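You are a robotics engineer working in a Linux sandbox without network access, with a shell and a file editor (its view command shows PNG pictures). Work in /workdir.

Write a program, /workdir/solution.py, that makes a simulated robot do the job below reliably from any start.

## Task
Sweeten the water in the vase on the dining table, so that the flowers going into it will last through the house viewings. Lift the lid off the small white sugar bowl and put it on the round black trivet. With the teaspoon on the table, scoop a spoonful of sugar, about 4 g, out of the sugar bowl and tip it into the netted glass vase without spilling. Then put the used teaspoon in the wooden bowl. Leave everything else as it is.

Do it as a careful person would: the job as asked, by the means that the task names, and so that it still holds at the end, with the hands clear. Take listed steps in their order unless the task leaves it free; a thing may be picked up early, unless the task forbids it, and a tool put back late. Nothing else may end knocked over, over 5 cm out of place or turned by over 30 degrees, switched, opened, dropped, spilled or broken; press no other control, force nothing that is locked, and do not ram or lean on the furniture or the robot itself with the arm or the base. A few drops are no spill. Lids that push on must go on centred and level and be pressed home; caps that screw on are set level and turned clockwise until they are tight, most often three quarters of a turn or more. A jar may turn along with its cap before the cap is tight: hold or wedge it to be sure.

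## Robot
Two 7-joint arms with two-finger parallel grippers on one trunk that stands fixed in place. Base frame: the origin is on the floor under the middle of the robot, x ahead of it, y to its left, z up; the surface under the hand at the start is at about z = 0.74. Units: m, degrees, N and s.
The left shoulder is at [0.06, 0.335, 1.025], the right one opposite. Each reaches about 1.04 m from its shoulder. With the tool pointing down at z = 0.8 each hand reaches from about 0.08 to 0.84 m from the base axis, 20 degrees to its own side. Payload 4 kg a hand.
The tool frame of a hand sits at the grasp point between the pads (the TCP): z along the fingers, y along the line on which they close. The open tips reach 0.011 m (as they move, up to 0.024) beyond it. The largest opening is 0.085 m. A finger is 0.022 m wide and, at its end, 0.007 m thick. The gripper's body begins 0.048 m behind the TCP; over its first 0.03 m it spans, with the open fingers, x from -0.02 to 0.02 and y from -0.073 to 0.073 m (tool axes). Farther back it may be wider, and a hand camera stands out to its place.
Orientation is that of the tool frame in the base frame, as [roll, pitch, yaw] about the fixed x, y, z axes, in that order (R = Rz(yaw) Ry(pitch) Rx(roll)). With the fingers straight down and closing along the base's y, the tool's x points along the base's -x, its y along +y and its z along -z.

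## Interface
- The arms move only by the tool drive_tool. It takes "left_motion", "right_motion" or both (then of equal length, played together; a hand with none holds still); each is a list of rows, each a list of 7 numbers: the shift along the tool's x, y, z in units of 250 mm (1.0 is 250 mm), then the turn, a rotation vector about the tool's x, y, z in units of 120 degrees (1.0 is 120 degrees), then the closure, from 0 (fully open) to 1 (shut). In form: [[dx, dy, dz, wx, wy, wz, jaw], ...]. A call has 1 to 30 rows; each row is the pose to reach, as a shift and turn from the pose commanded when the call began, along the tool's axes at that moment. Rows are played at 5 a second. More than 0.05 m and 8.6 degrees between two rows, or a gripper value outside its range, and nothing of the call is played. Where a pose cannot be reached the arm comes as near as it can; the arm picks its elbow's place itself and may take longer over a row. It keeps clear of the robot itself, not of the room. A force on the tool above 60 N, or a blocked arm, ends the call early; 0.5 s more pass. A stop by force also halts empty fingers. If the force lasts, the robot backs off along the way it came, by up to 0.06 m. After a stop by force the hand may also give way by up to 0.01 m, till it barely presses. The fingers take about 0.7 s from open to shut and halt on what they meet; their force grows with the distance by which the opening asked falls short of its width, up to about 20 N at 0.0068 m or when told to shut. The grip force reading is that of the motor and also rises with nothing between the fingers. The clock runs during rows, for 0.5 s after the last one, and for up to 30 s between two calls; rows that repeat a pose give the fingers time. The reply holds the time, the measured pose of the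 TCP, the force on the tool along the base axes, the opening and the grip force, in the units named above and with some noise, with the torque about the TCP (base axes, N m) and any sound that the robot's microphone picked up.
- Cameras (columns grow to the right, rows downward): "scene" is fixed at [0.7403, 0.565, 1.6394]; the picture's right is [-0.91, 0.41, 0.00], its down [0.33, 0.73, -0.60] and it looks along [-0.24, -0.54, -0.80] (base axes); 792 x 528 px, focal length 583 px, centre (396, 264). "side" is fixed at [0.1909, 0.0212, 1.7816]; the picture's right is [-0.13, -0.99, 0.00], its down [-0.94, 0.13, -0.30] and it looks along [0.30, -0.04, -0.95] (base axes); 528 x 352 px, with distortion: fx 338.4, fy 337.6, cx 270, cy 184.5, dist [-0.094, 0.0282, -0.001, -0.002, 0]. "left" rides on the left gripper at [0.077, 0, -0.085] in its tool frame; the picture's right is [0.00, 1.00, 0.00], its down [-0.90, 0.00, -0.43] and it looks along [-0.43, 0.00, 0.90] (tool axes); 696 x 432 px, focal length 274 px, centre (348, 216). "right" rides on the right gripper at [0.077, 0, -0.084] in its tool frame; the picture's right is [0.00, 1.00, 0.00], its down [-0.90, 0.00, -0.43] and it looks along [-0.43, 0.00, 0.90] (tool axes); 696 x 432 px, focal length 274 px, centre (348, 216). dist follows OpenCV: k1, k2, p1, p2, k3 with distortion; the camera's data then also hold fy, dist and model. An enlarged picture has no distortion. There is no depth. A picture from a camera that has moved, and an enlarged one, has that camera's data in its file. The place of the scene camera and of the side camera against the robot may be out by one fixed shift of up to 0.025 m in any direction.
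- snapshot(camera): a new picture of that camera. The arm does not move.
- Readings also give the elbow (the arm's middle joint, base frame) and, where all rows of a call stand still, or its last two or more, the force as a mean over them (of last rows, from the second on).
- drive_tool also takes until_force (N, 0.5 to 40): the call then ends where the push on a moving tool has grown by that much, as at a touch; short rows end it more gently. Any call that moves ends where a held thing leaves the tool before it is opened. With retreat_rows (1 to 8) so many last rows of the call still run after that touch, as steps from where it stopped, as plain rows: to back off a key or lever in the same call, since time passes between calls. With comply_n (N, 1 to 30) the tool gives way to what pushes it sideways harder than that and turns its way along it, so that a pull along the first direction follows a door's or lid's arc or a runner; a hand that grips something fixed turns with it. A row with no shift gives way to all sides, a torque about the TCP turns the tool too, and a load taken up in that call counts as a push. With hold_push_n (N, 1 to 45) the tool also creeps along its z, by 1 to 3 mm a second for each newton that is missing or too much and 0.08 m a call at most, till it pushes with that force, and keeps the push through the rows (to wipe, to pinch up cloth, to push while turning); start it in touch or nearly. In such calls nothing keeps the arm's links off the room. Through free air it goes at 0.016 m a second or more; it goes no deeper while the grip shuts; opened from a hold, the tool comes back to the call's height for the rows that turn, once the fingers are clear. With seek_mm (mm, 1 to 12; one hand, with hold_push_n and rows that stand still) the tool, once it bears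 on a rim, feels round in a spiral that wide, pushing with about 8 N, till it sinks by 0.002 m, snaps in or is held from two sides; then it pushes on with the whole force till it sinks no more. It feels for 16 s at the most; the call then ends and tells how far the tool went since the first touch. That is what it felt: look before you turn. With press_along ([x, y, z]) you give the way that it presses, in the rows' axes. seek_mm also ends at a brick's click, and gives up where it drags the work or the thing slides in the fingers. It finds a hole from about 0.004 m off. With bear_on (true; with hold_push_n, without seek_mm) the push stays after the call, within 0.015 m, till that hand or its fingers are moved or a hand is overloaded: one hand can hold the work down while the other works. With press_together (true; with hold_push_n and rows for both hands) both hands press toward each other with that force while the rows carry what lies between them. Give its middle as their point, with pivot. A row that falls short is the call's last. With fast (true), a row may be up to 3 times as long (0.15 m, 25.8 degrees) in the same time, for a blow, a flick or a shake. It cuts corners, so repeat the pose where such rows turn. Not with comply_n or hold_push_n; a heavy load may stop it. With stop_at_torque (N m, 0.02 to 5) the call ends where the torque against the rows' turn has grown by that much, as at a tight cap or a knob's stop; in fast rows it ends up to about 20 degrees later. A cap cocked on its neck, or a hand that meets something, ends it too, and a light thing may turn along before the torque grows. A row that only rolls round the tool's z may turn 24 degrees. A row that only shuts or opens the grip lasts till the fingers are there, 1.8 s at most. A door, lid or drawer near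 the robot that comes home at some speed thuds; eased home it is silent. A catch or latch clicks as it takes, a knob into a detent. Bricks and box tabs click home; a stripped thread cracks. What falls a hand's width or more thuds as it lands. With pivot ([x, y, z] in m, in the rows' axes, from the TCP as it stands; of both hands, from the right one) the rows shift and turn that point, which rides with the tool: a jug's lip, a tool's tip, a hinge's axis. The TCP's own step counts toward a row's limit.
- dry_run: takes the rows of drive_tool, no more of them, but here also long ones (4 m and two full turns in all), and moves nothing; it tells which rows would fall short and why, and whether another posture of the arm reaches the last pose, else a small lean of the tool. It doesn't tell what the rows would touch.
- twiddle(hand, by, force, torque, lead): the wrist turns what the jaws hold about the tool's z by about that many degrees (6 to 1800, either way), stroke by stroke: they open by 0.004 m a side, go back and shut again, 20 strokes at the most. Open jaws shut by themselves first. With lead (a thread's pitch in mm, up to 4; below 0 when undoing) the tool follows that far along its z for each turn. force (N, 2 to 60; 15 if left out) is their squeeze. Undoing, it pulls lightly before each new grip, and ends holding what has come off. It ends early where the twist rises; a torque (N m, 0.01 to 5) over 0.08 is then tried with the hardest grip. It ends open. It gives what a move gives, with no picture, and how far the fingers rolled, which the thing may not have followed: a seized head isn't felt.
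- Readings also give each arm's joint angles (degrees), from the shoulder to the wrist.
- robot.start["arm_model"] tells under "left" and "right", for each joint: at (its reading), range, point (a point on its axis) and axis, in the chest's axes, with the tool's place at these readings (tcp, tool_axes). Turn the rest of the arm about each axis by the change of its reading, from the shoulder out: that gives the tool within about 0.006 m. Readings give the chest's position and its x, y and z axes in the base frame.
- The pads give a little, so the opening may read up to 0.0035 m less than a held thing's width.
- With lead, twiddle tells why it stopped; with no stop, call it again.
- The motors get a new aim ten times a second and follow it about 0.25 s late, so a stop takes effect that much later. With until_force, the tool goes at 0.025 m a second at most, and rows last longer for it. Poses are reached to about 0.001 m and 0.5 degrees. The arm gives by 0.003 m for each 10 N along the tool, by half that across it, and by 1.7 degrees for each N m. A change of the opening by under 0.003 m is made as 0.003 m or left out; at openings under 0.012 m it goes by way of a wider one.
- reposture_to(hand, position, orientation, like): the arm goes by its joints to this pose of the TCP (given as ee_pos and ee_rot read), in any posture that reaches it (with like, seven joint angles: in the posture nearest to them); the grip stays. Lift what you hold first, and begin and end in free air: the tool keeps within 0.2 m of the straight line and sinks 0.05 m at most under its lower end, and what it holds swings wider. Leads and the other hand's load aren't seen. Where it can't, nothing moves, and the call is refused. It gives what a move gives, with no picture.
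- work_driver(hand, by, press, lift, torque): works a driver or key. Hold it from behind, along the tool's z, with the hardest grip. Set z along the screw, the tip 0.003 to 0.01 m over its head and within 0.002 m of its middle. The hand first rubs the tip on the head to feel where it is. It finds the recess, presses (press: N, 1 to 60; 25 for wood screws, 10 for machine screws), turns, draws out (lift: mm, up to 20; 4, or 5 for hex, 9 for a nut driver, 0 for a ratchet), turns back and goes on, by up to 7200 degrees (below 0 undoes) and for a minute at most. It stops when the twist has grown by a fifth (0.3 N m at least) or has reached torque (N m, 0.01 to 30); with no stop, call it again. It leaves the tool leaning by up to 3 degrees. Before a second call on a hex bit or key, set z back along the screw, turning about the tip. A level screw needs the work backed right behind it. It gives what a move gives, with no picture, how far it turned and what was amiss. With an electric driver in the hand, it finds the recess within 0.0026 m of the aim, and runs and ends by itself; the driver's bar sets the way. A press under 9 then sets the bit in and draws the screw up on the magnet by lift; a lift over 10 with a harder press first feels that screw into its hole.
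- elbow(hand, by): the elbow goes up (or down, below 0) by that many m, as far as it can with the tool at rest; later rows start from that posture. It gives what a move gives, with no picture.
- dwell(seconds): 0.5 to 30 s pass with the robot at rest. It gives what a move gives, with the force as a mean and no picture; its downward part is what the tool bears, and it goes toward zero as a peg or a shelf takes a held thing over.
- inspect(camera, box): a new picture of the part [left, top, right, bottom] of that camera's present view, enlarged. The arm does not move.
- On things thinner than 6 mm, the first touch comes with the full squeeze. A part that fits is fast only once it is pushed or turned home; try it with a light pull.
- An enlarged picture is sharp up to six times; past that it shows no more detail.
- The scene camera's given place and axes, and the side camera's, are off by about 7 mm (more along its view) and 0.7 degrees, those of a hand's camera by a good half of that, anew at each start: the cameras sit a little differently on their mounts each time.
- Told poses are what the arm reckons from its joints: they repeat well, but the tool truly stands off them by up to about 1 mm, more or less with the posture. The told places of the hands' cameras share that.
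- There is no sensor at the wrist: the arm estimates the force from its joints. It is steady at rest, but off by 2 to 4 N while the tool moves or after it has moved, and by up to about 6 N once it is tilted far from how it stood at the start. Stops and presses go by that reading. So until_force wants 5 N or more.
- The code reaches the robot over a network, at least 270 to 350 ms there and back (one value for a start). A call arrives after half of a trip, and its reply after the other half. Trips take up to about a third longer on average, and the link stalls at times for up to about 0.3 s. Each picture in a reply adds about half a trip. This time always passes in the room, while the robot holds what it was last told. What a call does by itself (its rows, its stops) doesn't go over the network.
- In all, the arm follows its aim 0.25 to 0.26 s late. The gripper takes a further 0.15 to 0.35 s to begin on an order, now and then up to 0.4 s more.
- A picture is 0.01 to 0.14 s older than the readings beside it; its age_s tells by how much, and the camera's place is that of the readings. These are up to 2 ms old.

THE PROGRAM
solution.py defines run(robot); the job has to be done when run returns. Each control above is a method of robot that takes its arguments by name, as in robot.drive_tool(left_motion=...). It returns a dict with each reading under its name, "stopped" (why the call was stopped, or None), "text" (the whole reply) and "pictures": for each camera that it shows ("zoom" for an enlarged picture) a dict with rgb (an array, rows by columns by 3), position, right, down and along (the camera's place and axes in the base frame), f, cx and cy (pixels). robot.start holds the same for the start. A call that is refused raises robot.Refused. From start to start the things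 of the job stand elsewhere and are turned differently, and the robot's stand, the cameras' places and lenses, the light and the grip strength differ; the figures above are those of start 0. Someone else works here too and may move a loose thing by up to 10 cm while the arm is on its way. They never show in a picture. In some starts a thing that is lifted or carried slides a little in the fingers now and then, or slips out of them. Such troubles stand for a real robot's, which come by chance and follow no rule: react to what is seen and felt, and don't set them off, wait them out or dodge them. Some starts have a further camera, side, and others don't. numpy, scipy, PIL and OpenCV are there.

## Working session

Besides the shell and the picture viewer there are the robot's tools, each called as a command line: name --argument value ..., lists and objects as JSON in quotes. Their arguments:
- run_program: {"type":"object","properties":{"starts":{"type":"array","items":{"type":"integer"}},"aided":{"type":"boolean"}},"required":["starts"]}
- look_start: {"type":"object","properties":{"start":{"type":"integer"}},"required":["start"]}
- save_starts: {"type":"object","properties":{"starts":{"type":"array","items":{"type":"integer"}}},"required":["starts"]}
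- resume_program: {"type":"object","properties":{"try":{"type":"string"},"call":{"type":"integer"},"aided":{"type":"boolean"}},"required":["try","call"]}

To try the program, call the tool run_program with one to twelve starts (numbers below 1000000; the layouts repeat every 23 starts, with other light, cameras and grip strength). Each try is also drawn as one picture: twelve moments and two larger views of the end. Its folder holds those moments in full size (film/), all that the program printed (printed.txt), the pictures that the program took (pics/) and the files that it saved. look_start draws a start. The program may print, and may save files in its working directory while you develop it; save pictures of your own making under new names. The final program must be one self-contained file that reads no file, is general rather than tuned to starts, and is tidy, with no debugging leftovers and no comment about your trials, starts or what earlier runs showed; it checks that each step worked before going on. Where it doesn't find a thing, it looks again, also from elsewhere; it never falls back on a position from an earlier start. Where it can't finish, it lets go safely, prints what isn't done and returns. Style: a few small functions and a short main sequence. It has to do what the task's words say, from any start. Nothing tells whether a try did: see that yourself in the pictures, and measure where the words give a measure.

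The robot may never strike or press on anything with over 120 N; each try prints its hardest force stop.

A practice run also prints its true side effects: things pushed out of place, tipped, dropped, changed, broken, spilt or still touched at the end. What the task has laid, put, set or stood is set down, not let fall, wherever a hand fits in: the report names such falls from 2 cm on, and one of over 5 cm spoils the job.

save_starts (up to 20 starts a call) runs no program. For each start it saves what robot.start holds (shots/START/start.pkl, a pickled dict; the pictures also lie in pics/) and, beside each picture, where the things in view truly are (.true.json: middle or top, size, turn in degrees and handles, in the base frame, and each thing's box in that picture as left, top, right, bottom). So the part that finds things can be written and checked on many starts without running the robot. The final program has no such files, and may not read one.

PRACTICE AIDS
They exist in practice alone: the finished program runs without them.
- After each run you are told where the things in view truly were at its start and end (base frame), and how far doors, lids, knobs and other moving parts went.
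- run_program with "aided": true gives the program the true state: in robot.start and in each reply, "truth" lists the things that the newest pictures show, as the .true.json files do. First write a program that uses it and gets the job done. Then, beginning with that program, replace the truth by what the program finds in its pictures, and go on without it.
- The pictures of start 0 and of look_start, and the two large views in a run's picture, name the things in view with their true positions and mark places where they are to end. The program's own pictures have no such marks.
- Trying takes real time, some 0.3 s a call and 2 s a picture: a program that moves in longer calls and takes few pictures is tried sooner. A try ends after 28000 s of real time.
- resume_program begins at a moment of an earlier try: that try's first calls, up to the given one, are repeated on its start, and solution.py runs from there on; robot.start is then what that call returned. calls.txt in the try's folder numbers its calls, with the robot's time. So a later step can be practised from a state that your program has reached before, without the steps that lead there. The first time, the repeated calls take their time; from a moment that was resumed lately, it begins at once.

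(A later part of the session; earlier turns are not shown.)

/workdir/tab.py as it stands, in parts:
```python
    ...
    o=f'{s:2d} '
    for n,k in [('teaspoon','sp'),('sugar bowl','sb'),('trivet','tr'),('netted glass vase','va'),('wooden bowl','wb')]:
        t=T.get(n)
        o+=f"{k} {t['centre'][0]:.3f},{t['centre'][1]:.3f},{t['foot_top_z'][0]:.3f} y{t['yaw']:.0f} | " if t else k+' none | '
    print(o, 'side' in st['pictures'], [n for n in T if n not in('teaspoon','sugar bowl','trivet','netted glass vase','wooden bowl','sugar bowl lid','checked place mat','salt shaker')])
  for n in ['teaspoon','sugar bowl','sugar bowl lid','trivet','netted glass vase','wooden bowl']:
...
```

View /workdir/m_scene0.png

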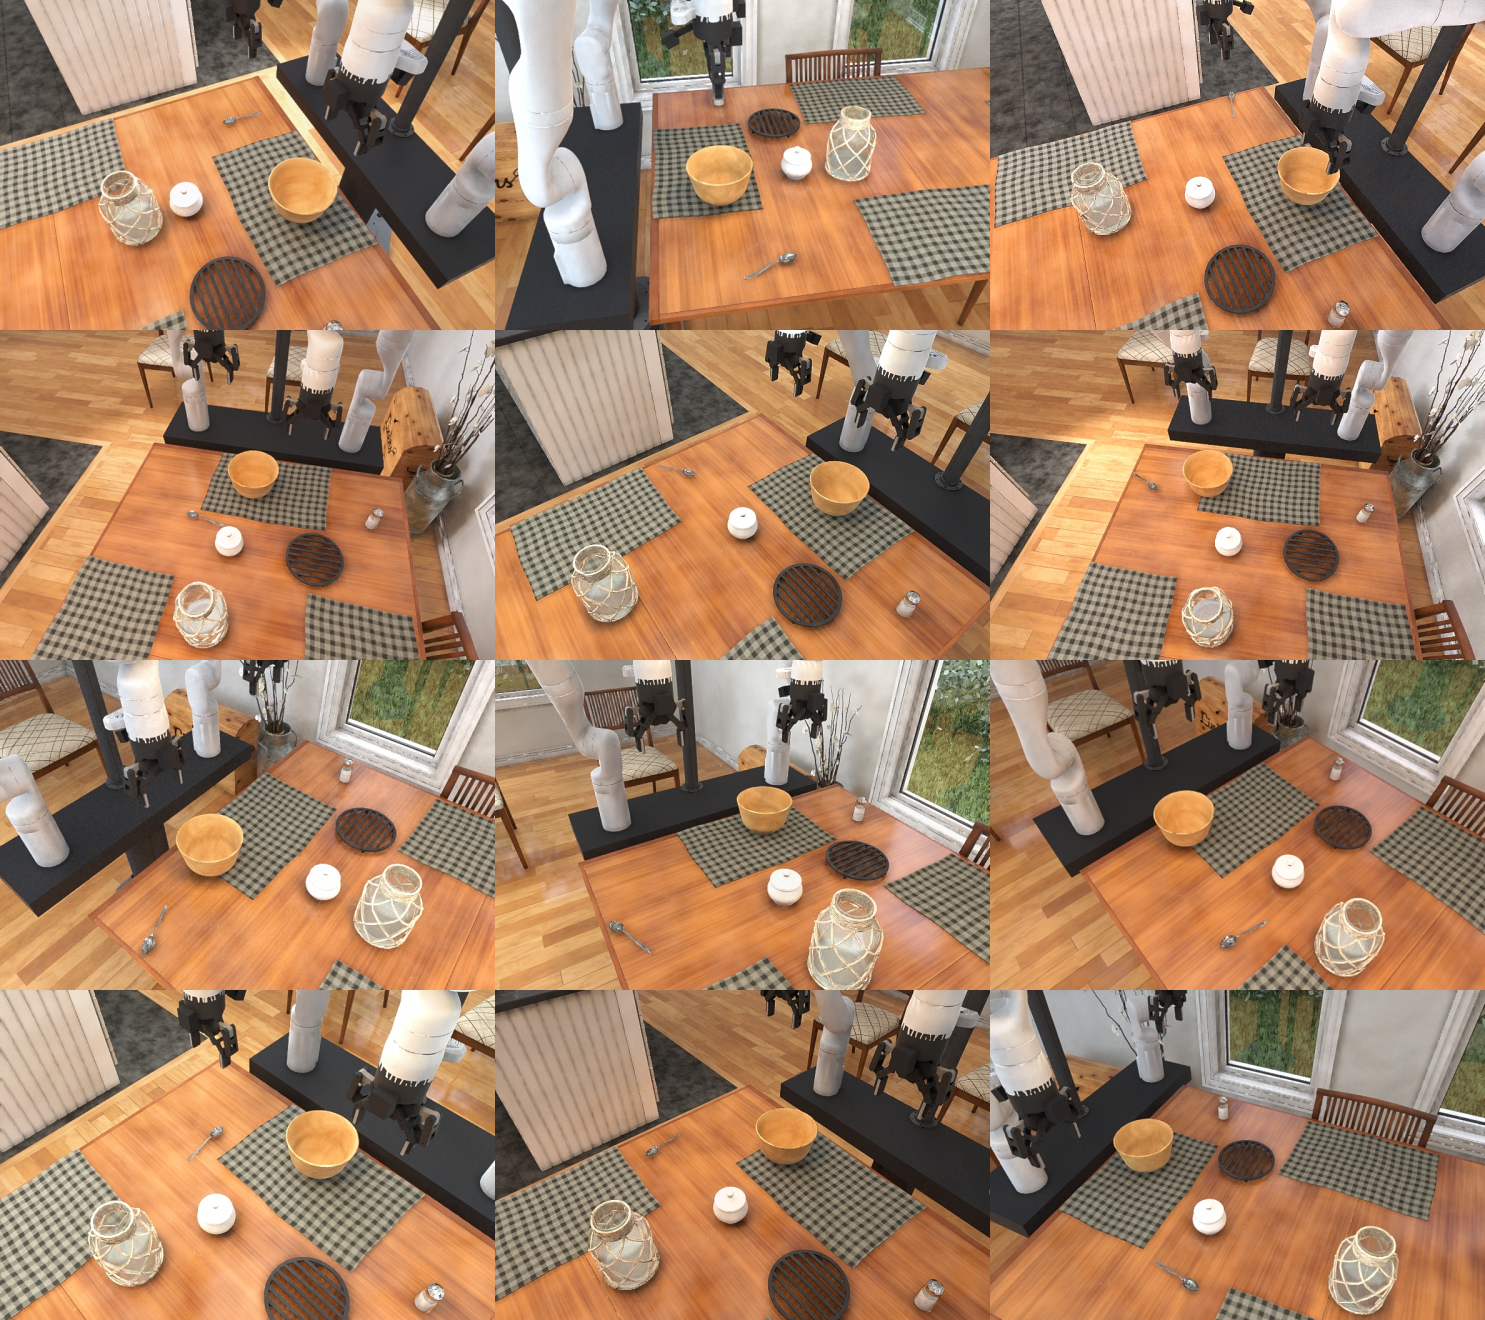

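View /workdir/m_scene1.png

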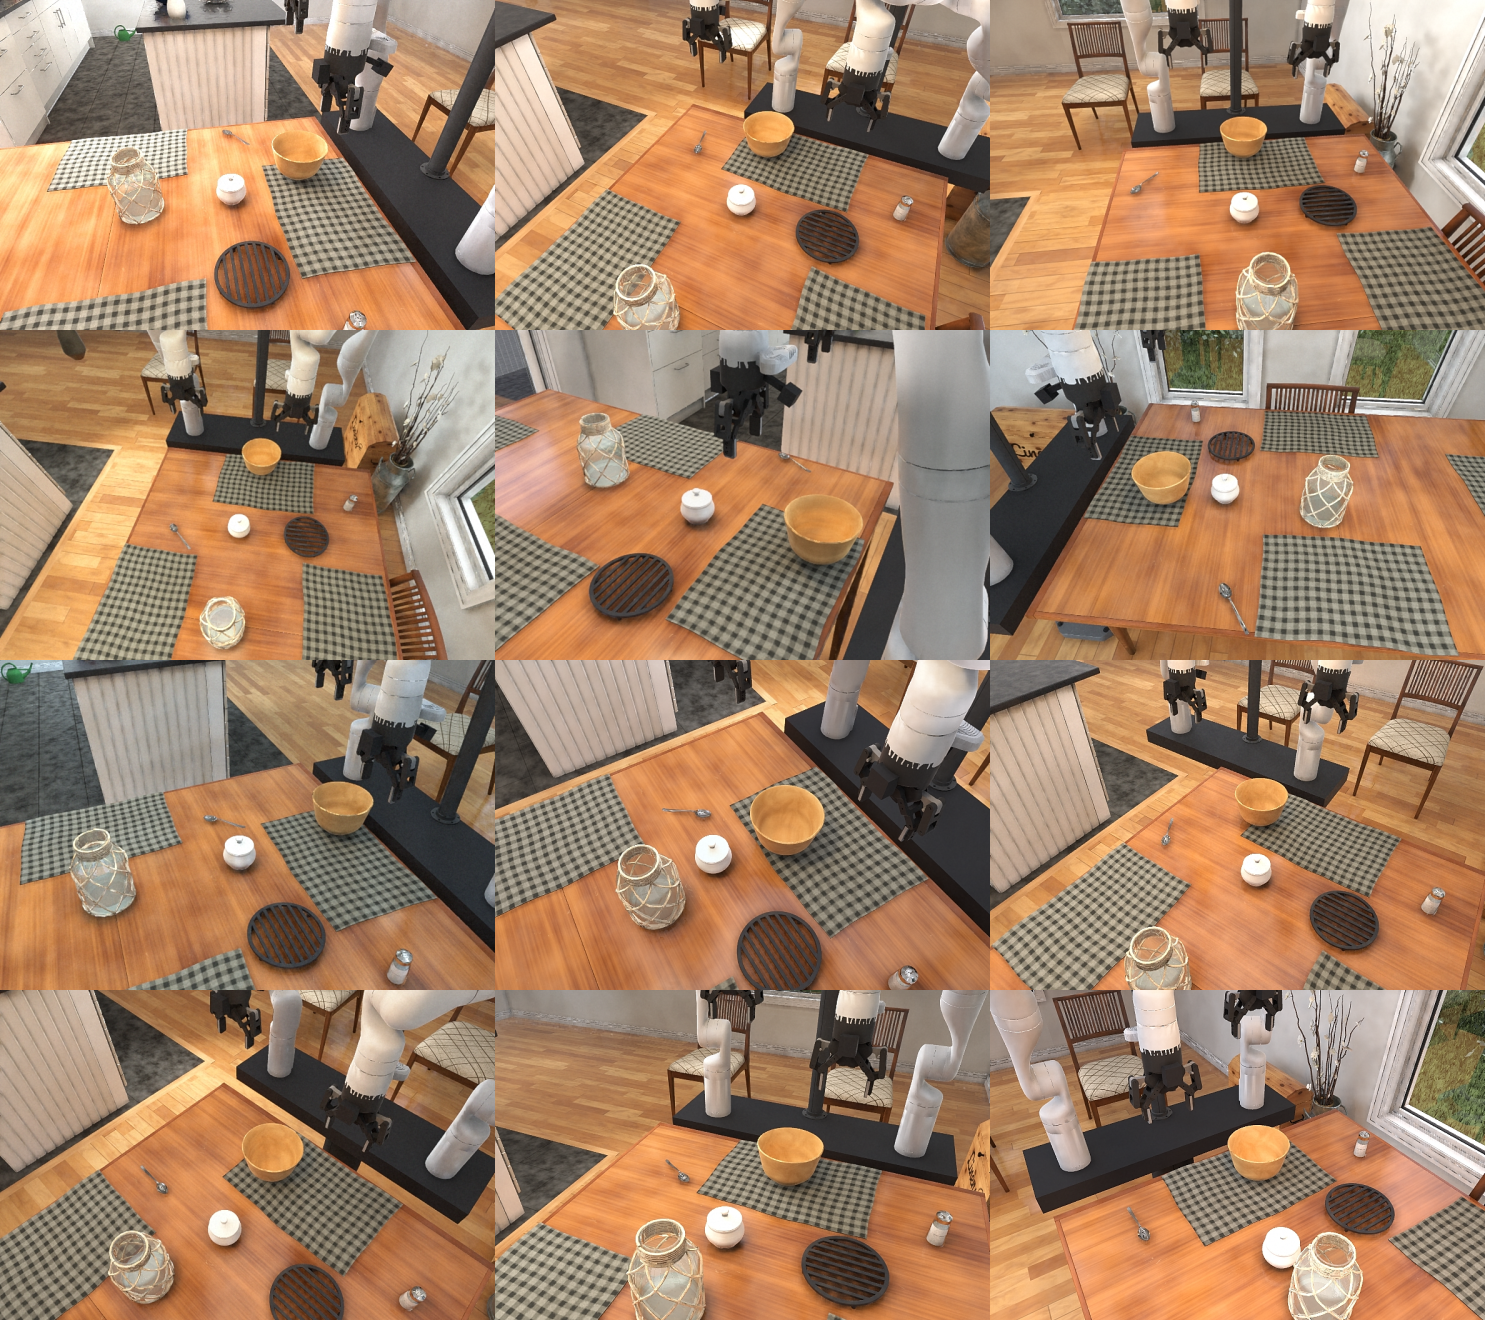

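```bash
cd /workdir; python3 -c "
import cv2,numpy as np
for cam,w,h in [('right',464,288),('left',464,288)]:
  for k in range(2):
    ims=[cv2.resize(cv2.imread(f'shots/{s}/pics/000_{cam}.png'),(w,h),interpolation=cv2.INTER_AREA) for s in range(12*k,12*k+12)]
    cv2.imwrite(f'm_{cam}{k}.png',np.vstack([np.hstack(ims[i*3:i*3+3]) for i in range(4)]))
import pickle
for s in range(40):
    st=pickle.load(open(f'shots/{s}/start.pkl','rb'))
    p=st['pictures']
    print(s,st['left_ee_pos'],st['right_ee_pos'],st['right_ee_rot'],st['chest position'],[(k,p[k]['rgb'].shape[:2],p[k]['f'], 'dist' in p[k]) for k in p])
"
```

```text
0 [0.4048, 0.2183, 1.1488] [0.4165, -0.1945, 1.0707] [180.0, 0.0, -180.0] [-0.0001, 0.0, 1.0247] [('scene', (528, 792), 583.3, False), ('right', (432, 696), 273.9, False), ('left', (432, 696), 273.9, False), ('side', (352, 528), 338.4, True)]
1 [0.4498, 0.0948, 1.086] [0.3906, -0.2426, 1.1524] [179.9, 0.1, 180.0] [-0.0, -0.0001, 1.0246] [('scene', (528, 792), 725.3, False), ('right', (432, 696), 273.9, False), ('left', (432, 696), 273.9, False), ('side', (352, 528), 447.8, True)]
2 [0.4265, 0.1725, 1.0897] [0.4701, -0.2716, 1.0899] [179.9, 0.0, -180.0] [0.0001, -0.0001, 1.0248] [('scene', (528, 792), 563.9, False), ('right', (432, 696), 273.9, False), ('left', (432, 696), 273.9, False), ('side', (352, 528), 410.1, True)]
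3 [0.4403, 0.1332, 1.0967] [0.347, -0.1455, 1.1639] [180.0, 0.0, -180.0] [0.0001, -0.0001, 1.0247] [('scene', (528, 792), 490.7, False), ('right', (432, 696), 273.9, False), ('left', (432, 696), 273.9, False), ('side', (352, 528), 447.8, True)]
4 [0.4591, -0.0257, 1.1787] [0.4261, -0.3375, 1.1252] [180.0, 0.0, 180.0] [-0.0, 0.0001, 1.0248] [('scene', (528, 792), 598.9, False), ('right', (432, 696), 273.9, False), ('left', (432, 696), 273.9, False), ('side', (352, 528), 315.9, True)]
5 [0.4478, 0.1033, 1.1226] [0.3876, -0.2483, 1.1086] [180.0, 0.3, 179.9] [0.0, -0.0001, 1.0248] [('scene', (528, 792), 476.9, False), ('right', (432, 696), 273.9, False), ('left', (432, 696), 273.9, False), ('side', (352, 528), 338.0, True)]
6 [0.4158, 0.196, 1.1653] [0.4264, -0.1708, 1.0813] [-180.0, 0.0, 180.0] [-0.0001, 0.0001, 1.0249] [('scene', (528, 792), 614.9, False), ('right', (432, 696), 273.9, False), ('left', (432, 696), 273.9, False), ('side', (352, 528), 338.1, True)]
7 [0.4469, 0.1071, 1.0895] [0.3862, -0.2495, 1.1174] [-180.0, 0.1, 179.9] [-0.0001, 0.0001, 1.0249] [('scene', (528, 792), 587.1, False), ('right', (432, 696), 273.9, False), ('left', (432, 696), 273.9, False), ('side', (352, 528), 299.8, True)]
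8 [0.4378, 0.1405, 1.1274] [0.3531, -0.1289, 1.1741] [-180.0, 0.0, 179.9] [0.0, -0.0002, 1.0248] [('scene', (528, 792), 544.8, False), ('right', (432, 696), 273.9, False), ('left', (432, 696), 273.9, False), ('side', (352, 528), 348.2, True)]
9 [0.4411, 0.1299, 1.1151] [0.4793, -0.2557, 1.0789] [-179.8, 0.1, 179.9] [0.0001, -0.0001, 1.0247] [('scene', (528, 792), 671.6, False), ('right', (432, 696), 273.9, False), ('left', (432, 696), 273.9, False), ('side', (352, 528), 387.5, True)]
10 [0.4429, 0.1242, 1.1276] [0.3777, -0.2625, 1.132] [-180.0, -0.1, 179.8] [-0.0001, -0.0, 1.0248] [('scene', (528, 792), 597.3, False), ('right', (432, 696), 273.9, False), ('left', (432, 696), 273.9, False), ('side', (352, 528), 378.0, True)]
11 [0.3724, 0.0542, 1.1439] [0.4348, -0.4517, 1.1229] [-179.9, 0.0, -180.0] [-0.0001, 0.0001, 1.0248] [('scene', (528, 792), 621.1, False), ('right', (432, 696), 273.9, False), ('left', (432, 696), 273.9, False), ('side', (352, 528), 253.9, True)]
12 [0.4284, 0.1678, 1.0958] [0.4, -0.2277, 1.1736] [-180.0, 0.0, 179.9] [-0.0001, 0.0002, 1.025] [('scene', (528, 792), 513.8, False), ('right', (432, 696), 273.9, False), ('left', (432, 696), 273.9, False), ('side', (352, 528), 435.4, True)]
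13 [0.5431, -0.0071, 1.1029] [0.4406, -0.4457, 1.1239] [180.0, 0.1, 179.9] [-0.0002, -0.0, 1.025] [('scene', (528, 792), 560.6, False), ('right', (432, 696), 273.9, False), ('left', (432, 696), 273.9, False), ('side', (352, 528), 374.3, True)]
14 [0.4275, 0.1711, 1.1114] [0.4196, -0.1892, 1.1552] [-180.0, 0.2, 179.8] [0.0001, 0.0, 1.0247] [('scene', (528, 792), 513.9, False), ('right', (432, 696), 273.9, False), ('left', (432, 696), 273.9, False), ('side', (352, 528), 381.6, True)]
15 [0.4352, 0.1483, 1.1286] [0.4086, -0.2113, 1.1329] [179.9, 0.1, 179.9] [-0.0, 0.0, 1.0248] [('scene', (528, 792), 423.0, False), ('right', (432, 696), 273.9, False), ('left', (432, 696), 273.9, False), ('side', (352, 528), 389.7, True)]
16 [0.4248, 0.176, 1.0908] [0.4221, -0.1817, 1.1501] [-179.9, 0.0, -180.0] [-0.0001, -0.0, 1.0247] [('scene', (528, 792), 636.0, False), ('right', (432, 696), 273.9, False), ('left', (432, 696), 273.9, False), ('side', (352, 528), 240.9, True)]
17 [0.4275, 0.1685, 1.1295] [0.4116, -0.2045, 1.089] [-179.9, 0.0, -179.9] [-0.0001, -0.0001, 1.0249] [('scene', (528, 792), 512.2, False), ('right', (432, 696), 273.9, False), ('left', (432, 696), 273.9, False), ('side', (352, 528), 421.1, True)]
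18 [0.4194, 0.1886, 1.0898] [0.3507, -0.1362, 1.1637] [-180.0, 0.0, -180.0] [-0.0001, -0.0001, 1.0246] [('scene', (528, 792), 646.4, False), ('right', (432, 696), 273.9, False), ('left', (432, 696), 273.9, False), ('side', (352, 528), 388.0, True)]
19 [0.4323, 0.1576, 1.0929] [0.4605, -0.2884, 1.0738] [-180.0, 0.0, 180.0] [-0.0002, 0.0, 1.0249] [('scene', (528, 792), 626.9, False), ('right', (432, 696), 273.9, False), ('left', (432, 696), 273.9, False), ('side', (352, 528), 329.6, True)]
20 [0.3957, 0.4859, 1.1522] [0.4545, 0.0708, 1.0814] [-180.0, 0.0, 180.0] [-0.0001, -0.0, 1.0248] [('scene', (528, 792), 580.1, False), ('right', (432, 696), 273.9, False), ('left', (432, 696), 273.9, False), ('side', (352, 528), 276.9, True)]
21 [0.4365, 0.1436, 1.0778] [0.4044, -0.2203, 1.1244] [180.0, 0.1, 179.9] [-0.0, -0.0001, 1.0248] [('scene', (528, 792), 568.8, False), ('right', (432, 696), 273.9, False), ('left', (432, 696), 273.9, False), ('side', (352, 528), 331.5, True)]
22 [0.4385, 0.1391, 1.0736] [0.3433, -0.1536, 1.1659] [-179.9, 0.0, 179.9] [0.0, 0.0, 1.0248] [('scene', (528, 792), 623.5, False), ('right', (432, 696), 273.9, False), ('left', (432, 696), 273.9, False), ('side', (352, 528), 284.0, True)]
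23 [0.3546, 0.1255, 1.164] [0.4384, -0.1387, 1.0709] [-180.0, 0.0, 180.0] [-0.0001, -0.0001, 1.0247] [('scene', (528, 792), 591.6, False), ('right', (432, 696), 273.9, False), ('left', (432, 696), 273.9, False), ('side', (352, 528), 413.8, True)]
24 [0.4277, 0.1682, 1.0947] [0.3978, -0.2302, 1.1522] [-180.0, 0.0, 179.9] [0.0002, -0.0, 1.0247] [('scene', (528, 792), 562.0, False), ('right', (432, 696), 273.9, False), ('left', (432, 696), 273.9, False), ('side', (352, 528), 338.6, True)]
25 [0.3634, 0.0959, 1.1378] [0.4114, -0.2063, 1.161] [179.9, 0.1, 179.9] [-0.0, -0.0002, 1.0249] [('scene', (528, 792), 614.4, False), ('right', (432, 696), 273.9, False), ('left', (432, 696), 273.9, False), ('side', (352, 528), 340.1, True)]
26 [0.3603, 0.1072, 1.1413] [0.3528, -0.1305, 1.1583] [180.0, 0.1, -180.0] [0.0001, -0.0001, 1.0249] [('scene', (528, 792), 467.4, False), ('right', (432, 696), 273.9, False), ('left', (432, 696), 273.9, False), ('side', (352, 528), 447.8, True)]
27 [0.4601, -0.0107, 1.1618] [0.4931, -0.5674, 1.0756] [180.0, 0.0, -180.0] [-0.0001, 0.0001, 1.0248] [('scene', (528, 792), 557.4, False), ('right', (432, 696), 273.9, False), ('left', (432, 696), 273.9, False), ('side', (352, 528), 264.5, True)]
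28 [0.4504, 0.0893, 1.1026] [0.4485, -0.3073, 1.0998] [-180.0, 0.1, 179.9] [0.0001, -0.0001, 1.0247] [('scene', (528, 792), 550.7, False), ('right', (432, 696), 273.9, False), ('left', (432, 696), 273.9, False), ('side', (352, 528), 276.6, True)]
29 [0.4335, 0.1527, 1.1007] [0.4303, -0.1612, 1.1219] [179.9, -0.1, -180.0] [-0.0, -0.0002, 1.0247] [('scene', (528, 792), 725.3, False), ('right', (432, 696), 273.9, False), ('left', (432, 696), 273.9, False), ('side', (352, 528), 294.6, True)]
30 [0.3618, 0.1017, 1.1406] [0.4043, -0.2198, 1.1549] [180.0, 0.1, -180.0] [-0.0001, -0.0001, 1.0249] [('scene', (528, 792), 558.4, False), ('right', (432, 696), 273.9, False), ('left', (432, 696), 273.9, False), ('side', (352, 528), 280.7, True)]
31 [0.4121, 0.2058, 1.0996] [0.4153, -0.1985, 1.1427] [179.9, 0.1, 179.9] [0.0, 0.0, 1.0249] [('scene', (528, 792), 571.1, False), ('right', (432, 696), 273.9, False), ('left', (432, 696), 273.9, False), ('side', (352, 528), 267.6, True)]
32 [0.4551, 0.0678, 1.1022] [0.3881, -0.2482, 1.1197] [179.9, 0.1, 179.9] [0.0001, 0.0001, 1.0247] [('scene', (528, 792), 633.5, False), ('right', (432, 696), 273.9, False), ('left', (432, 696), 273.9, False), ('side', (352, 528), 342.7, True)]
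33 [0.4511, 0.0879, 1.08] [0.3798, -0.2602, 1.1366] [-179.9, 0.1, 179.9] [0.0, -0.0001, 1.0247] [('scene', (528, 792), 554.6, False), ('right', (432, 696), 273.9, False), ('left', (432, 696), 273.9, False), ('side', (352, 528), 296.4, True)]
34 [0.4599, 0.0021, 1.1606] [0.3821, -0.3864, 1.1679] [-180.0, 0.0, -179.9] [0.0, 0.0001, 1.0247] [('scene', (528, 792), 621.6, False), ('right', (432, 696), 273.9, False), ('left', (432, 696), 273.9, False), ('side', (352, 528), 384.7, True)]
35 [0.4232, 0.1792, 1.0872] [0.4204, -0.1861, 1.155] [180.0, 0.0, 180.0] [-0.0001, -0.0001, 1.0248] [('scene', (528, 792), 584.2, False), ('right', (432, 696), 273.9, False), ('left', (432, 696), 273.9, False), ('side', (352, 528), 310.0, True)]
36 [0.5429, 0.027, 1.1175] [0.2993, -0.349, 1.0733] [179.9, 0.0, 179.9] [-0.0001, -0.0, 1.0246] [('scene', (528, 792), 725.3, False), ('right', (432, 696), 273.9, False), ('left', (432, 696), 273.9, False), ('side', (352, 528), 289.5, True)]
37 [0.437, 0.1436, 1.073] [0.4699, -0.2732, 1.0942] [-180.0, 0.1, 180.0] [0.0001, -0.0002, 1.0247] [('scene', (528, 792), 633.6, False), ('right', (432, 696), 273.9, False), ('left', (432, 696), 273.9, False), ('side', (352, 528), 244.6, True)]
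38 [0.4235, 0.179, 1.1005] [0.4162, -0.1947, 1.115] [179.9, 0.1, 180.0] [-0.0, -0.0001, 1.0246] [('scene', (528, 792), 570.9, False), ('right', (432, 696), 273.9, False), ('left', (432, 696), 273.9, False), ('side', (352, 528), 367.4, True)]
39 [0.3438, 0.1543, 1.1678] [0.3541, -0.1243, 1.1753] [-180.0, 0.0, -180.0] [-0.0001, -0.0001, 1.0247] [('scene', (528, 792), 565.3, False), ('right', (432, 696), 273.9, False), ('left', (432, 696), 273.9, False), ('side', (352, 528), 338.2, True)]
```

View /workdir/m_right0.png

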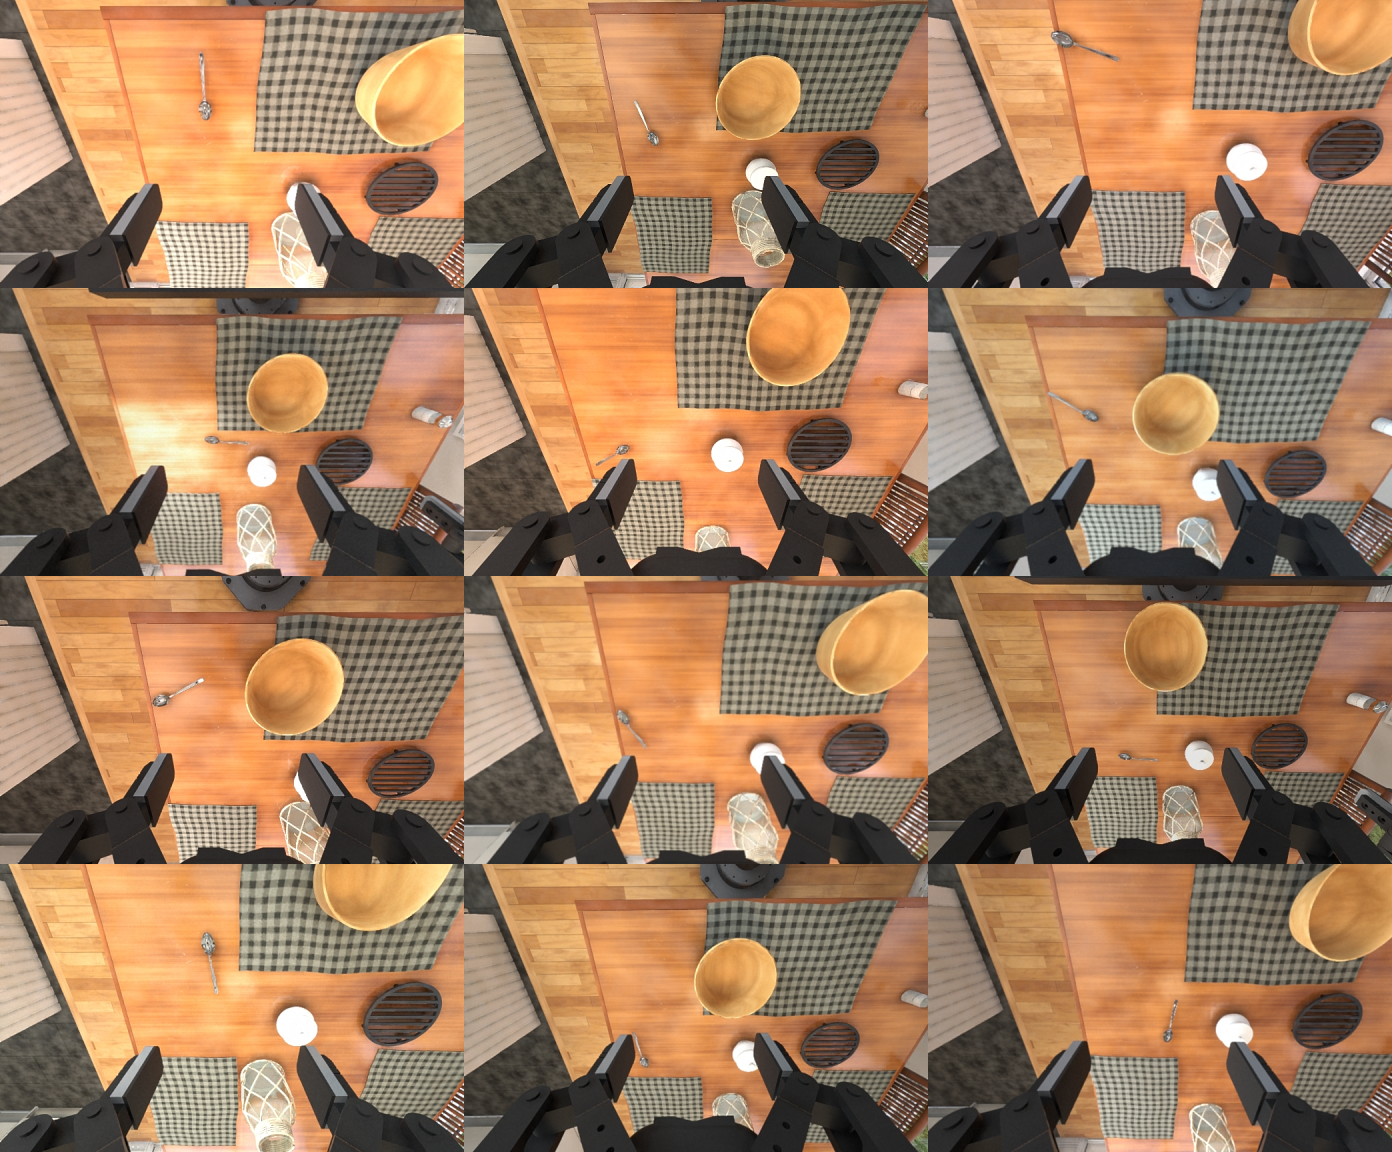

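```bash
cd /workdir; python3 -c "
import pickle,numpy as np
from scipy.spatial.transform import Rotation as Ro
np.set_printoptions(precision=4,suppress=True)
for s in range(40):
    st=pickle.load(open(f'shots/{s}/start.pkl','rb'))
    o=''
    for h in ['left','right']:
        p=st['pictures'][h]; R=Ro.from_euler('xyz',st[h+'_ee_rot'],degrees=True).as_matrix()
        o+=str(R.T@(np.array(p['position'])-st[h+'_ee_pos']))+str(R.T@p['along'])+' '
    print(s,o,st['left_joint angles'],st['right_joint angles'])
"
```

```text
0 [ 0.0764  0.0003 -0.0843][-0.4304 -0.0006  0.9027] [ 0.0772  0.0003 -0.0843][-0.4311 -0.0011  0.9023]  [-2.7, 7.9, -24.4, 79.9, 3.3, 92.9, 158.7] [-24.3, 18.9, -61.2, 89.5, 16.6, 81.5, 141.9]
1 [ 0.0762 -0.     -0.0841][-0.4312  0.0012  0.9023] [ 0.0768  0.001  -0.0842][-0.4312  0.0003  0.9023]  [14.8, 21.7, -25.0, 74.2, 9.0, 86.0, 141.2] [-46.4, 19.7, -86.2, 81.5, 19.8, 96.6, 142.8]
2 [ 0.0777  0.0006 -0.0842][-0.4308  0.001   0.9024] [ 0.0769 -0.0011 -0.0844][-0.4301  0.0008  0.9027]  [-0.6, 14.3, -31.2, 84.1, 7.4, 83.6, 149.4] [-37.8, 33.9, -81.8, 80.5, 33.4, 93.3, 139.8]
3 [ 0.0772  0.0006 -0.084 ][-0.4289  0.0001  0.9033] [ 0.0777 -0.0005 -0.0844][-0.4291 -0.0002  0.9033]  [5.5, 18.6, -31.4, 77.6, 9.6, 86.5, 143.8] [10.8, 4.9, -24.3, 80.2, 2.0, 95.3, 145.2]
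4 [ 0.0768  0.0009 -0.0835][-0.4305  0.0013  0.9027] [ 0.0777  0.0001 -0.0843][-0.4299  0.0007  0.9029]  [37.6, 36.1, -13.1, 31.6, 8.4, 112.8, 135.0] [118.2, -31.8, 80.7, 85.9, 31.7, 98.4, 146.0]
5 [ 0.0772 -0.0007 -0.084 ][-0.4303 -0.0015  0.9027] [ 0.0757 -0.0001 -0.0843][-0.4299 -0.0016  0.9029]  [15.3, 20.4, -23.3, 69.1, 7.9, 92.0, 143.1] [126.4, -31.3, 74.8, 93.3, 30.4, 94.8, 128.8]
6 [ 0.0774  0.0003 -0.0842][-0.4309 -0.0011  0.9024] [ 0.0768 -0.001  -0.0844][-0.4304  0.0001  0.9026]  [-0.6, 10.9, -27.1, 73.7, 5.0, 96.5, 154.5] [-11.5, 17.7, -47.7, 85.0, 13.1, 83.1, 143.6]
7 [ 0.0776  0.0001 -0.0841][-0.4304 -0.0008  0.9026] [ 0.0769 -0.0008 -0.0844][-0.4304  0.0006  0.9026]  [13.8, 20.4, -24.0, 75.2, 8.0, 86.2, 143.1] [-50.4, 22.4, -90.9, 88.7, 22.4, 91.4, 140.0]
8 [ 0.0761 -0.0003 -0.0838][-0.4318 -0.0011  0.902 ] [ 0.0767  0.0008 -0.0842][-0.4314 -0.0015  0.9022]  [2.7, 18.1, -35.1, 73.2, 10.3, 91.7, 143.9] [34.5, 5.9, 0.3, 76.7, 0.0, 97.4, 145.7]
9 [ 0.0776 -0.0004 -0.084 ][-0.4288  0.0008  0.9034] [ 0.0762 -0.0004 -0.0842][-0.4283  0.001   0.9037]  [8.2, 18.3, -28.5, 74.1, 8.6, 89.7, 144.6] [-34.3, 39.3, -86.7, 80.3, 39.6, 95.5, 132.9]
10 [ 0.0764 -0.0001 -0.0841][-0.4316 -0.0004  0.9021] [ 0.076   0.0007 -0.0827][-0.4323 -0.0002  0.9017]  [8.9, 19.0, -29.1, 70.9, 9.1, 92.3, 143.7] [121.5, -29.4, 72.0, 90.8, 28.0, 98.1, 132.2]
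11 [ 0.0764  0.0006 -0.084 ][-0.4293  0.0006  0.9031] [ 0.0775  0.0003 -0.0843][-0.4305  0.0015  0.9026]  [34.4, 14.6, -9.6, 71.8, 2.4, 93.8, 136.5] [27.2, 15.5, 61.7, 81.6, -13.5, 90.9, -146.7]
12 [ 0.0779  0.0002 -0.0838][-0.4309 -0.0007  0.9025] [ 0.0767 -0.001  -0.0842][-0.432  -0.0001  0.9019]  [-18.0, 21.7, -61.4, 82.0, 19.0, 87.2, 137.5] [-27.2, 11.1, -55.3, 75.6, 9.2, 97.9, 153.6]
13 [ 0.0772 -0.0005 -0.084 ][-0.4311 -0.0001  0.9023] [ 0.076  -0.0005 -0.0847][-0.4308  0.001   0.9025]  [35.7, 42.5, 3.1, 33.2, -2.2, 104.4, 146.1] [26.3, 15.7, 59.5, 80.7, -13.5, 91.2, -148.1]
14 [ 0.0774  0.0005 -0.0843][-0.4312  0.0009  0.9022] [ 0.0771 -0.0006 -0.0843][-0.4314  0.0004  0.9021]  [4.3, 13.5, -25.0, 80.3, 5.6, 87.4, 151.3] [-11.9, 14.2, -45.1, 74.4, 10.1, 95.3, 148.5]
15 [ 0.0773 -0.0008 -0.084 ][-0.4292 -0.0012  0.9032] [ 0.0764 -0.0002 -0.0843][-0.4287 -0.0011  0.9034]  [2.0, 17.1, -34.2, 74.0, 9.5, 91.6, 145.4] [-30.2, 16.2, -65.9, 81.3, 14.8, 91.8, 145.6]
16 [ 0.0761 -0.     -0.0839][-0.4293 -0.0001  0.9032] [ 0.077   0.0007 -0.0844][-0.4298  0.001   0.9029]  [-1.7, 14.0, -31.8, 84.4, 7.3, 83.7, 149.8] [-4.9, 13.7, -36.5, 74.5, 8.2, 94.4, 149.8]
17 [ 0.077   0.0004 -0.0843][-0.4302  0.0003  0.9028] [ 0.0774 -0.0005 -0.0844][-0.4303  0.0016  0.9027]  [-7.3, 16.3, -43.1, 76.5, 11.1, 91.4, 145.6] [-30.7, 19.9, -69.8, 87.9, 18.8, 85.3, 140.6]
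18 [ 0.0773  0.0003 -0.0841][-0.4306 -0.002   0.9026] [ 0.0789 -0.0006 -0.0834][-0.4304 -0.0017  0.9026]  [-23.6, 19.6, -62.8, 85.7, 17.4, 85.3, 140.7] [33.9, 4.9, 0.5, 79.7, -0.1, 95.4, 146.6]
19 [ 0.0759 -0.0006 -0.084 ][-0.4317  0.      0.9021] [ 0.0766  0.0009 -0.0843][-0.433   0.      0.9014]  [-14.3, 21.9, -57.9, 81.2, 18.5, 86.7, 137.2] [-40.3, 27.3, -72.2, 85.3, 25.9, 86.2, 148.3]
20 [ 0.0761  0.0003 -0.0842][-0.431  -0.      0.9023] [ 0.0774  0.0006 -0.0845][-0.4305 -0.0001  0.9026]  [1.5, 7.8, 32.1, 79.5, -4.2, 93.8, -149.9] [47.1, 36.2, 4.3, 48.9, -2.5, 95.0, 136.1]
21 [ 0.0766 -0.0011 -0.084 ][-0.4296  0.0004  0.903 ] [ 0.0765  0.0003 -0.0842][-0.4302  0.0008  0.9028]  [5.3, 17.4, -29.1, 82.2, 8.4, 82.6, 145.7] [-38.8, 23.8, -84.5, 83.8, 23.8, 93.4, 136.3]
22 [ 0.0763 -0.0005 -0.0845][-0.4295  0.0002  0.9032] [ 0.0768  0.0004 -0.0842][-0.4296  0.0008  0.903 ]  [0.9, 19.3, -36.7, 82.1, 11.6, 82.4, 142.3] [12.7, 3.7, -20.6, 81.0, 1.4, 95.6, 146.7]
23 [ 0.0773 -0.0006 -0.0836][-0.4302 -0.0004  0.9028] [ 0.0759 -0.0002 -0.0843][-0.4297  0.      0.9029]  [29.4, 6.4, -6.0, 78.1, 0.7, 95.5, 144.7] [0.2, 19.6, -37.8, 82.4, 12.0, 82.1, 141.9]
24 [ 0.0763 -0.0005 -0.084 ][-0.4304 -0.002   0.9026] [ 0.076   0.0005 -0.0842][-0.4307 -0.0013  0.9025]  [-9.1, 17.1, -45.0, 82.5, 12.0, 85.4, 144.4] [-27.7, 10.0, -53.6, 80.2, 8.1, 93.8, 155.0]
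25 [ 0.0767 -0.0007 -0.084 ][-0.4293 -0.0003  0.9031] [ 0.0762  0.0001 -0.0842][-0.43   -0.0004  0.9029]  [30.8, 9.8, -8.2, 79.0, 1.4, 91.4, 141.1] [-21.8, 14.0, -55.0, 75.4, 11.5, 96.3, 148.9]
26 [ 0.0758 -0.0003 -0.0841][-0.4293 -0.0001  0.9031] [ 0.0756  0.0009 -0.0819][-0.4285 -0.0002  0.9034]  [30.5, 8.4, -7.1, 79.9, 1.0, 91.8, 142.5] [30.6, 5.7, -4.0, 79.9, 0.5, 94.4, 145.5]
27 [ 0.0769 -0.0006 -0.0842][-0.431  -0.0014  0.9024] [ 0.0769  0.     -0.0844][-0.4301 -0.      0.9027]  [37.2, 32.5, -8.0, 40.8, 4.5, 106.8, 137.3] [-3.9, 28.7, 44.1, 69.3, -19.6, 89.3, -135.4]
28 [ 0.0764 -0.0008 -0.084 ][-0.4295  0.0002  0.9031] [ 0.0762  0.0004 -0.0843][-0.4291  0.0013  0.9034]  [18.3, 21.6, -20.8, 70.8, 7.5, 88.9, 142.1] [-47.2, 30.4, -84.1, 83.4, 30.2, 92.7, 145.5]
29 [ 0.0806  0.001  -0.0821][-0.4296  0.0005  0.903 ] [ 0.0778 -0.0002 -0.0841][-0.4306 -0.0006  0.9026]  [6.1, 15.6, -26.2, 79.8, 6.8, 86.1, 148.1] [-2.0, 16.0, -36.6, 77.0, 9.4, 90.0, 146.5]
30 [ 0.0759  0.     -0.0841][-0.4312 -0.001   0.9023] [ 0.0761  0.0008 -0.0812][-0.431  -0.0014  0.9024]  [37.0, 8.8, 0.1, 79.5, 0.0, 91.7, 143.1] [-34.0, 16.8, -71.1, 78.2, 16.0, 96.0, 145.3]
31 [ 0.0761 -0.0001 -0.0838][-0.4295  0.0008  0.903 ] [ 0.077   0.0005 -0.0842][-0.4297  0.0003  0.903 ]  [-34.7, 26.2, -82.9, 86.3, 26.1, 90.0, 132.8] [-21.0, 15.2, -55.7, 77.9, 12.5, 93.2, 146.9]
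32 [ 0.0768 -0.0004 -0.0838][-0.4295  0.0001  0.9031] [ 0.0761  0.0006 -0.0844][-0.4295 -0.0002  0.9031]  [23.0, 23.3, -17.1, 67.8, 6.7, 89.7, 141.2] [-49.6, 21.4, -89.0, 88.0, 21.4, 91.3, 141.1]
33 [ 0.076  -0.0008 -0.0841][-0.4292  0.0001  0.9032] [ 0.0763  0.0008 -0.0844][-0.429  -0.0008  0.9033]  [18.3, 22.0, -20.6, 74.3, 7.6, 85.1, 141.8] [121.4, -27.7, 73.5, 89.6, 26.8, 97.9, 134.1]
34 [ 0.0778 -0.     -0.0841][-0.4313 -0.0009  0.9021] [ 0.0767 -0.0009 -0.0842][-0.431   0.0003  0.9023]  [36.7, 30.9, -6.1, 43.8, 3.3, 105.5, 138.9] [69.2, 13.5, 100.8, 83.9, -13.4, 98.5, -149.9]
35 [ 0.0767  0.0008 -0.0839][-0.4287  0.0007  0.9035] [ 0.0773  0.0002 -0.0843][-0.4292  0.0011  0.9032]  [-2.8, 13.8, -32.7, 85.5, 7.4, 82.9, 150.0] [-2.2, 12.5, -31.6, 74.2, 6.6, 95.0, 151.8]
36 [ 0.0763  0.     -0.084 ][-0.4313 -0.0002  0.9022] [ 0.0771  0.0004 -0.0843][-0.4317 -0.0005  0.902 ]  [28.2, 39.6, -11.6, 36.9, 7.6, 104.0, 144.6] [-96.4, -27.7, -55.0, 108.6, -22.5, 88.3, -134.7]
37 [ 0.0765 -0.0004 -0.0841][-0.4305 -0.0005  0.9026] [ 0.0763  0.0005 -0.0843][-0.4299 -0.001   0.9029]  [5.0, 17.6, -29.4, 83.0, 8.6, 81.7, 145.5] [-37.0, 30.2, -76.0, 80.1, 29.3, 91.6, 144.0]
38 [ 0.0775  0.0001 -0.0842][-0.4298  0.0014  0.9029] [ 0.0767 -0.0012 -0.0844][-0.4293  0.0013  0.9031]  [-9.4, 15.2, -42.3, 82.9, 10.1, 85.8, 147.0] [-25.1, 18.1, -63.4, 82.4, 16.1, 89.2, 142.7]
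39 [ 0.0777  0.0005 -0.0837][-0.4298 -0.0009  0.903 ] [ 0.0769 -0.0009 -0.0843][-0.4295  0.0001  0.9031]  [12.5, 3.5, -20.7, 80.8, 1.3, 95.7, 147.0] [34.5, 6.5, -0.3, 75.9, 0.0, 97.6, 145.2]
```

```bash
mkdir -p /workdir/dev; cd /workdir; cat > dev/base.py <<'E'
import numpy as np, cv2, pickle, time
from scipy.spatial.transform import Rotation as Rot
np.set_printoptions(precision=4,suppress=True)
UP=np.array([0,0,1.])
def unit(v): v=np.asarray(v,float); return v/np.linalg.norm(v)
def tool(yaw,lean):
    """z leans by `lean` from straight down toward heading `yaw`; the camera side (+x) is ahead/up."""
    a,l=np.radians(yaw),np.radians(lean); h=np.array([np.cos(a),np.sin(a),0])
    z=h*np.sin(l)-UP*np.cos(l); x=h*np.cos(l)+UP*np.sin(l)
    return np.column_stack([x,np.cross(z,x),z])
class Arm:
    def __init__(s,robot,side):
        s.r=robot; s.side=side; s.last=robot.start; s.jaw=0.; s.sync()
    def meas(s):
        return np.array(s.last[s.side+'_ee_pos']),Rot.from_euler('xyz',s.last[s.side+'_ee_rot'],degrees=True).as_matrix()
    def sync(s): s.p,s.R=s.meas()
    def row(s,p,R,jaw):
        return [*(s.R.T@(p-s.p)/.25),*(Rot.from_matrix(s.R.T@R).as_rotvec(degrees=True)/120),float(jaw)]
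    def play(s,poses,**kw):
        for i in range(0,len(poses),30):
            ch=poses[i:i+30]
            s.last=s.r.drive_tool(**{s.side+'_motion':[[float(v) for v in s.row(*q)] for q in ch]},**kw)
            s.p,s.R,s.jaw=ch[-1]
            if s.last['stopped']:
                print('STOP',s.last['stopped']); s.sync(); return False
        return True
    def line(s,p0,R0,p,R,jaw,step=.04,ang=8):
        rv=Rot.from_matrix(R0.T@R).as_rotvec()
        n=max(1,int(np.ceil(max(np.linalg.norm(p-p0)/step,np.degrees(np.linalg.norm(rv))/ang))))
        return [(p0+(p-p0)*k/n,R0@Rot.from_rotvec(rv*k/n).as_matrix(),jaw) for k in range(1,n+1)]
    def go(s,p=None,R=None,jaw=None,step=.04,ang=8,**kw):
        p=s.p if p is None else np.array(p,float); R=s.R if R is None else R; jaw=s.jaw if jaw is None else jaw
        return s.play(s.line(s.p,s.R,p,R,jaw,step,ang),**kw)
    def repost(s,p,R,like=None):
        kw={} if like is None else {'like':[float(v) for v in like]}
        s.last=s.r.reposture_to(hand=s.side,position=[float(v) for v in p],orientation=[float(v) for v in Rot.from_matrix(R).as_euler('xyz',degrees=True)],**kw)
        s.sync()
    def rep(s,tag=''):
        l=s.last; h=s.side; p,R=s.meas()
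        print(tag,'t',l['time'],'p',p,'err',p-s.p,round(np.degrees(Rot.from_matrix(s.R.T@R).magnitude()),2),'F',l[h+'_ft_force'],'open',l[h+'_opening'],l[h+'_finger_force'],'q',l[h+'_joint angles'])
def project(c,P):
    d=np.asarray(P,float)-np.array(c['position']); z=d@np.array(c['along'])
    return np.stack([c['cx']+c['f']*(d@np.array(c['right']))/z,c['cy']+c['f']*(d@np.array(c['down']))/z],-1)
def keep(name,rep):
    pickle.dump(rep,open(name+'.pkl','wb'))
    return rep
def zoom(robot,cam,c,P,rad,name):
    u=project(c,P); z=(np.array(P)-c['position'])@np.array(c['along']); r=c['f']*rad/z
    H,W=c['rgb'].shape[:2]
    box=[int(max(0,u[0]-r*1.3)),int(max(0,u[1]-r)),int(min(W,u[0]+r*1.3)),int(min(H,u[1]+r))]
    return keep(name,robot.inspect(camera=cam,box=box))
def T(rep,name):
    for t in rep['truth']:
        if t['name']==name: return t
E
cat > dev/p1.py <<'E'
def run(robot):
    st=robot.start
    print(type(st['truth']), str(st['truth'])[:300])
    L=Arm(robot,'left'); Rr=Arm(robot,'right')
    sp=T(st,'teaspoon'); lid=T(st,'sugar bowl lid'); va=T(st,'netted glass vase')
    c=np.array(sp['centre']); yaw=sp['yaw']
    Rr.go([c[0]+.0,c[1],0.87],tool(180+yaw,0)); Rr.rep('above spoon'); print(Rr.last['text']); print(Rr.last.keys(), list(Rr.last['pictures']))
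    r=keep('a',robot.snapshot(camera='right')); print(r['text'])
    z=zoom(robot,'right',r['pictures']['right'],c,.08,'az'); print(z['text'], z['pictures']['zoom']['rgb'].shape)
    Rr.go([c[0],c[1]-.02,0.95])
    R=tool(yaw+90,60)
    Rr.repost(c+[0,-.06,.2],R); Rr.rep('repost')
    Rr.go(c+[0,-.10,.025],tool(yaw+90,70)); Rr.rep('side')
    r=keep('b',robot.snapshot(camera='right'))
    zoom(robot,'right',r['pictures']['right'],c,.07,'bz')
    Rr.go(Rr.p+[0,0,.2])
    k=np.array(lid['centre'])
    Rr.go(k+[0,-.15,.12],tool(90,70))
    Rr.go(k+[0,-.12,-.03],tool(90,80)); Rr.rep('side lid')
    r=keep('c',robot.snapshot(camera='right'))
    zoom(robot,'right',r['pictures']['right'],k-[0,0,.02],.06,'cz')
    Rr.go(Rr.p+[0,-.1,.2])
E
cat dev/base.py dev/p1.py > solution.py
```

```text
(no output)
```

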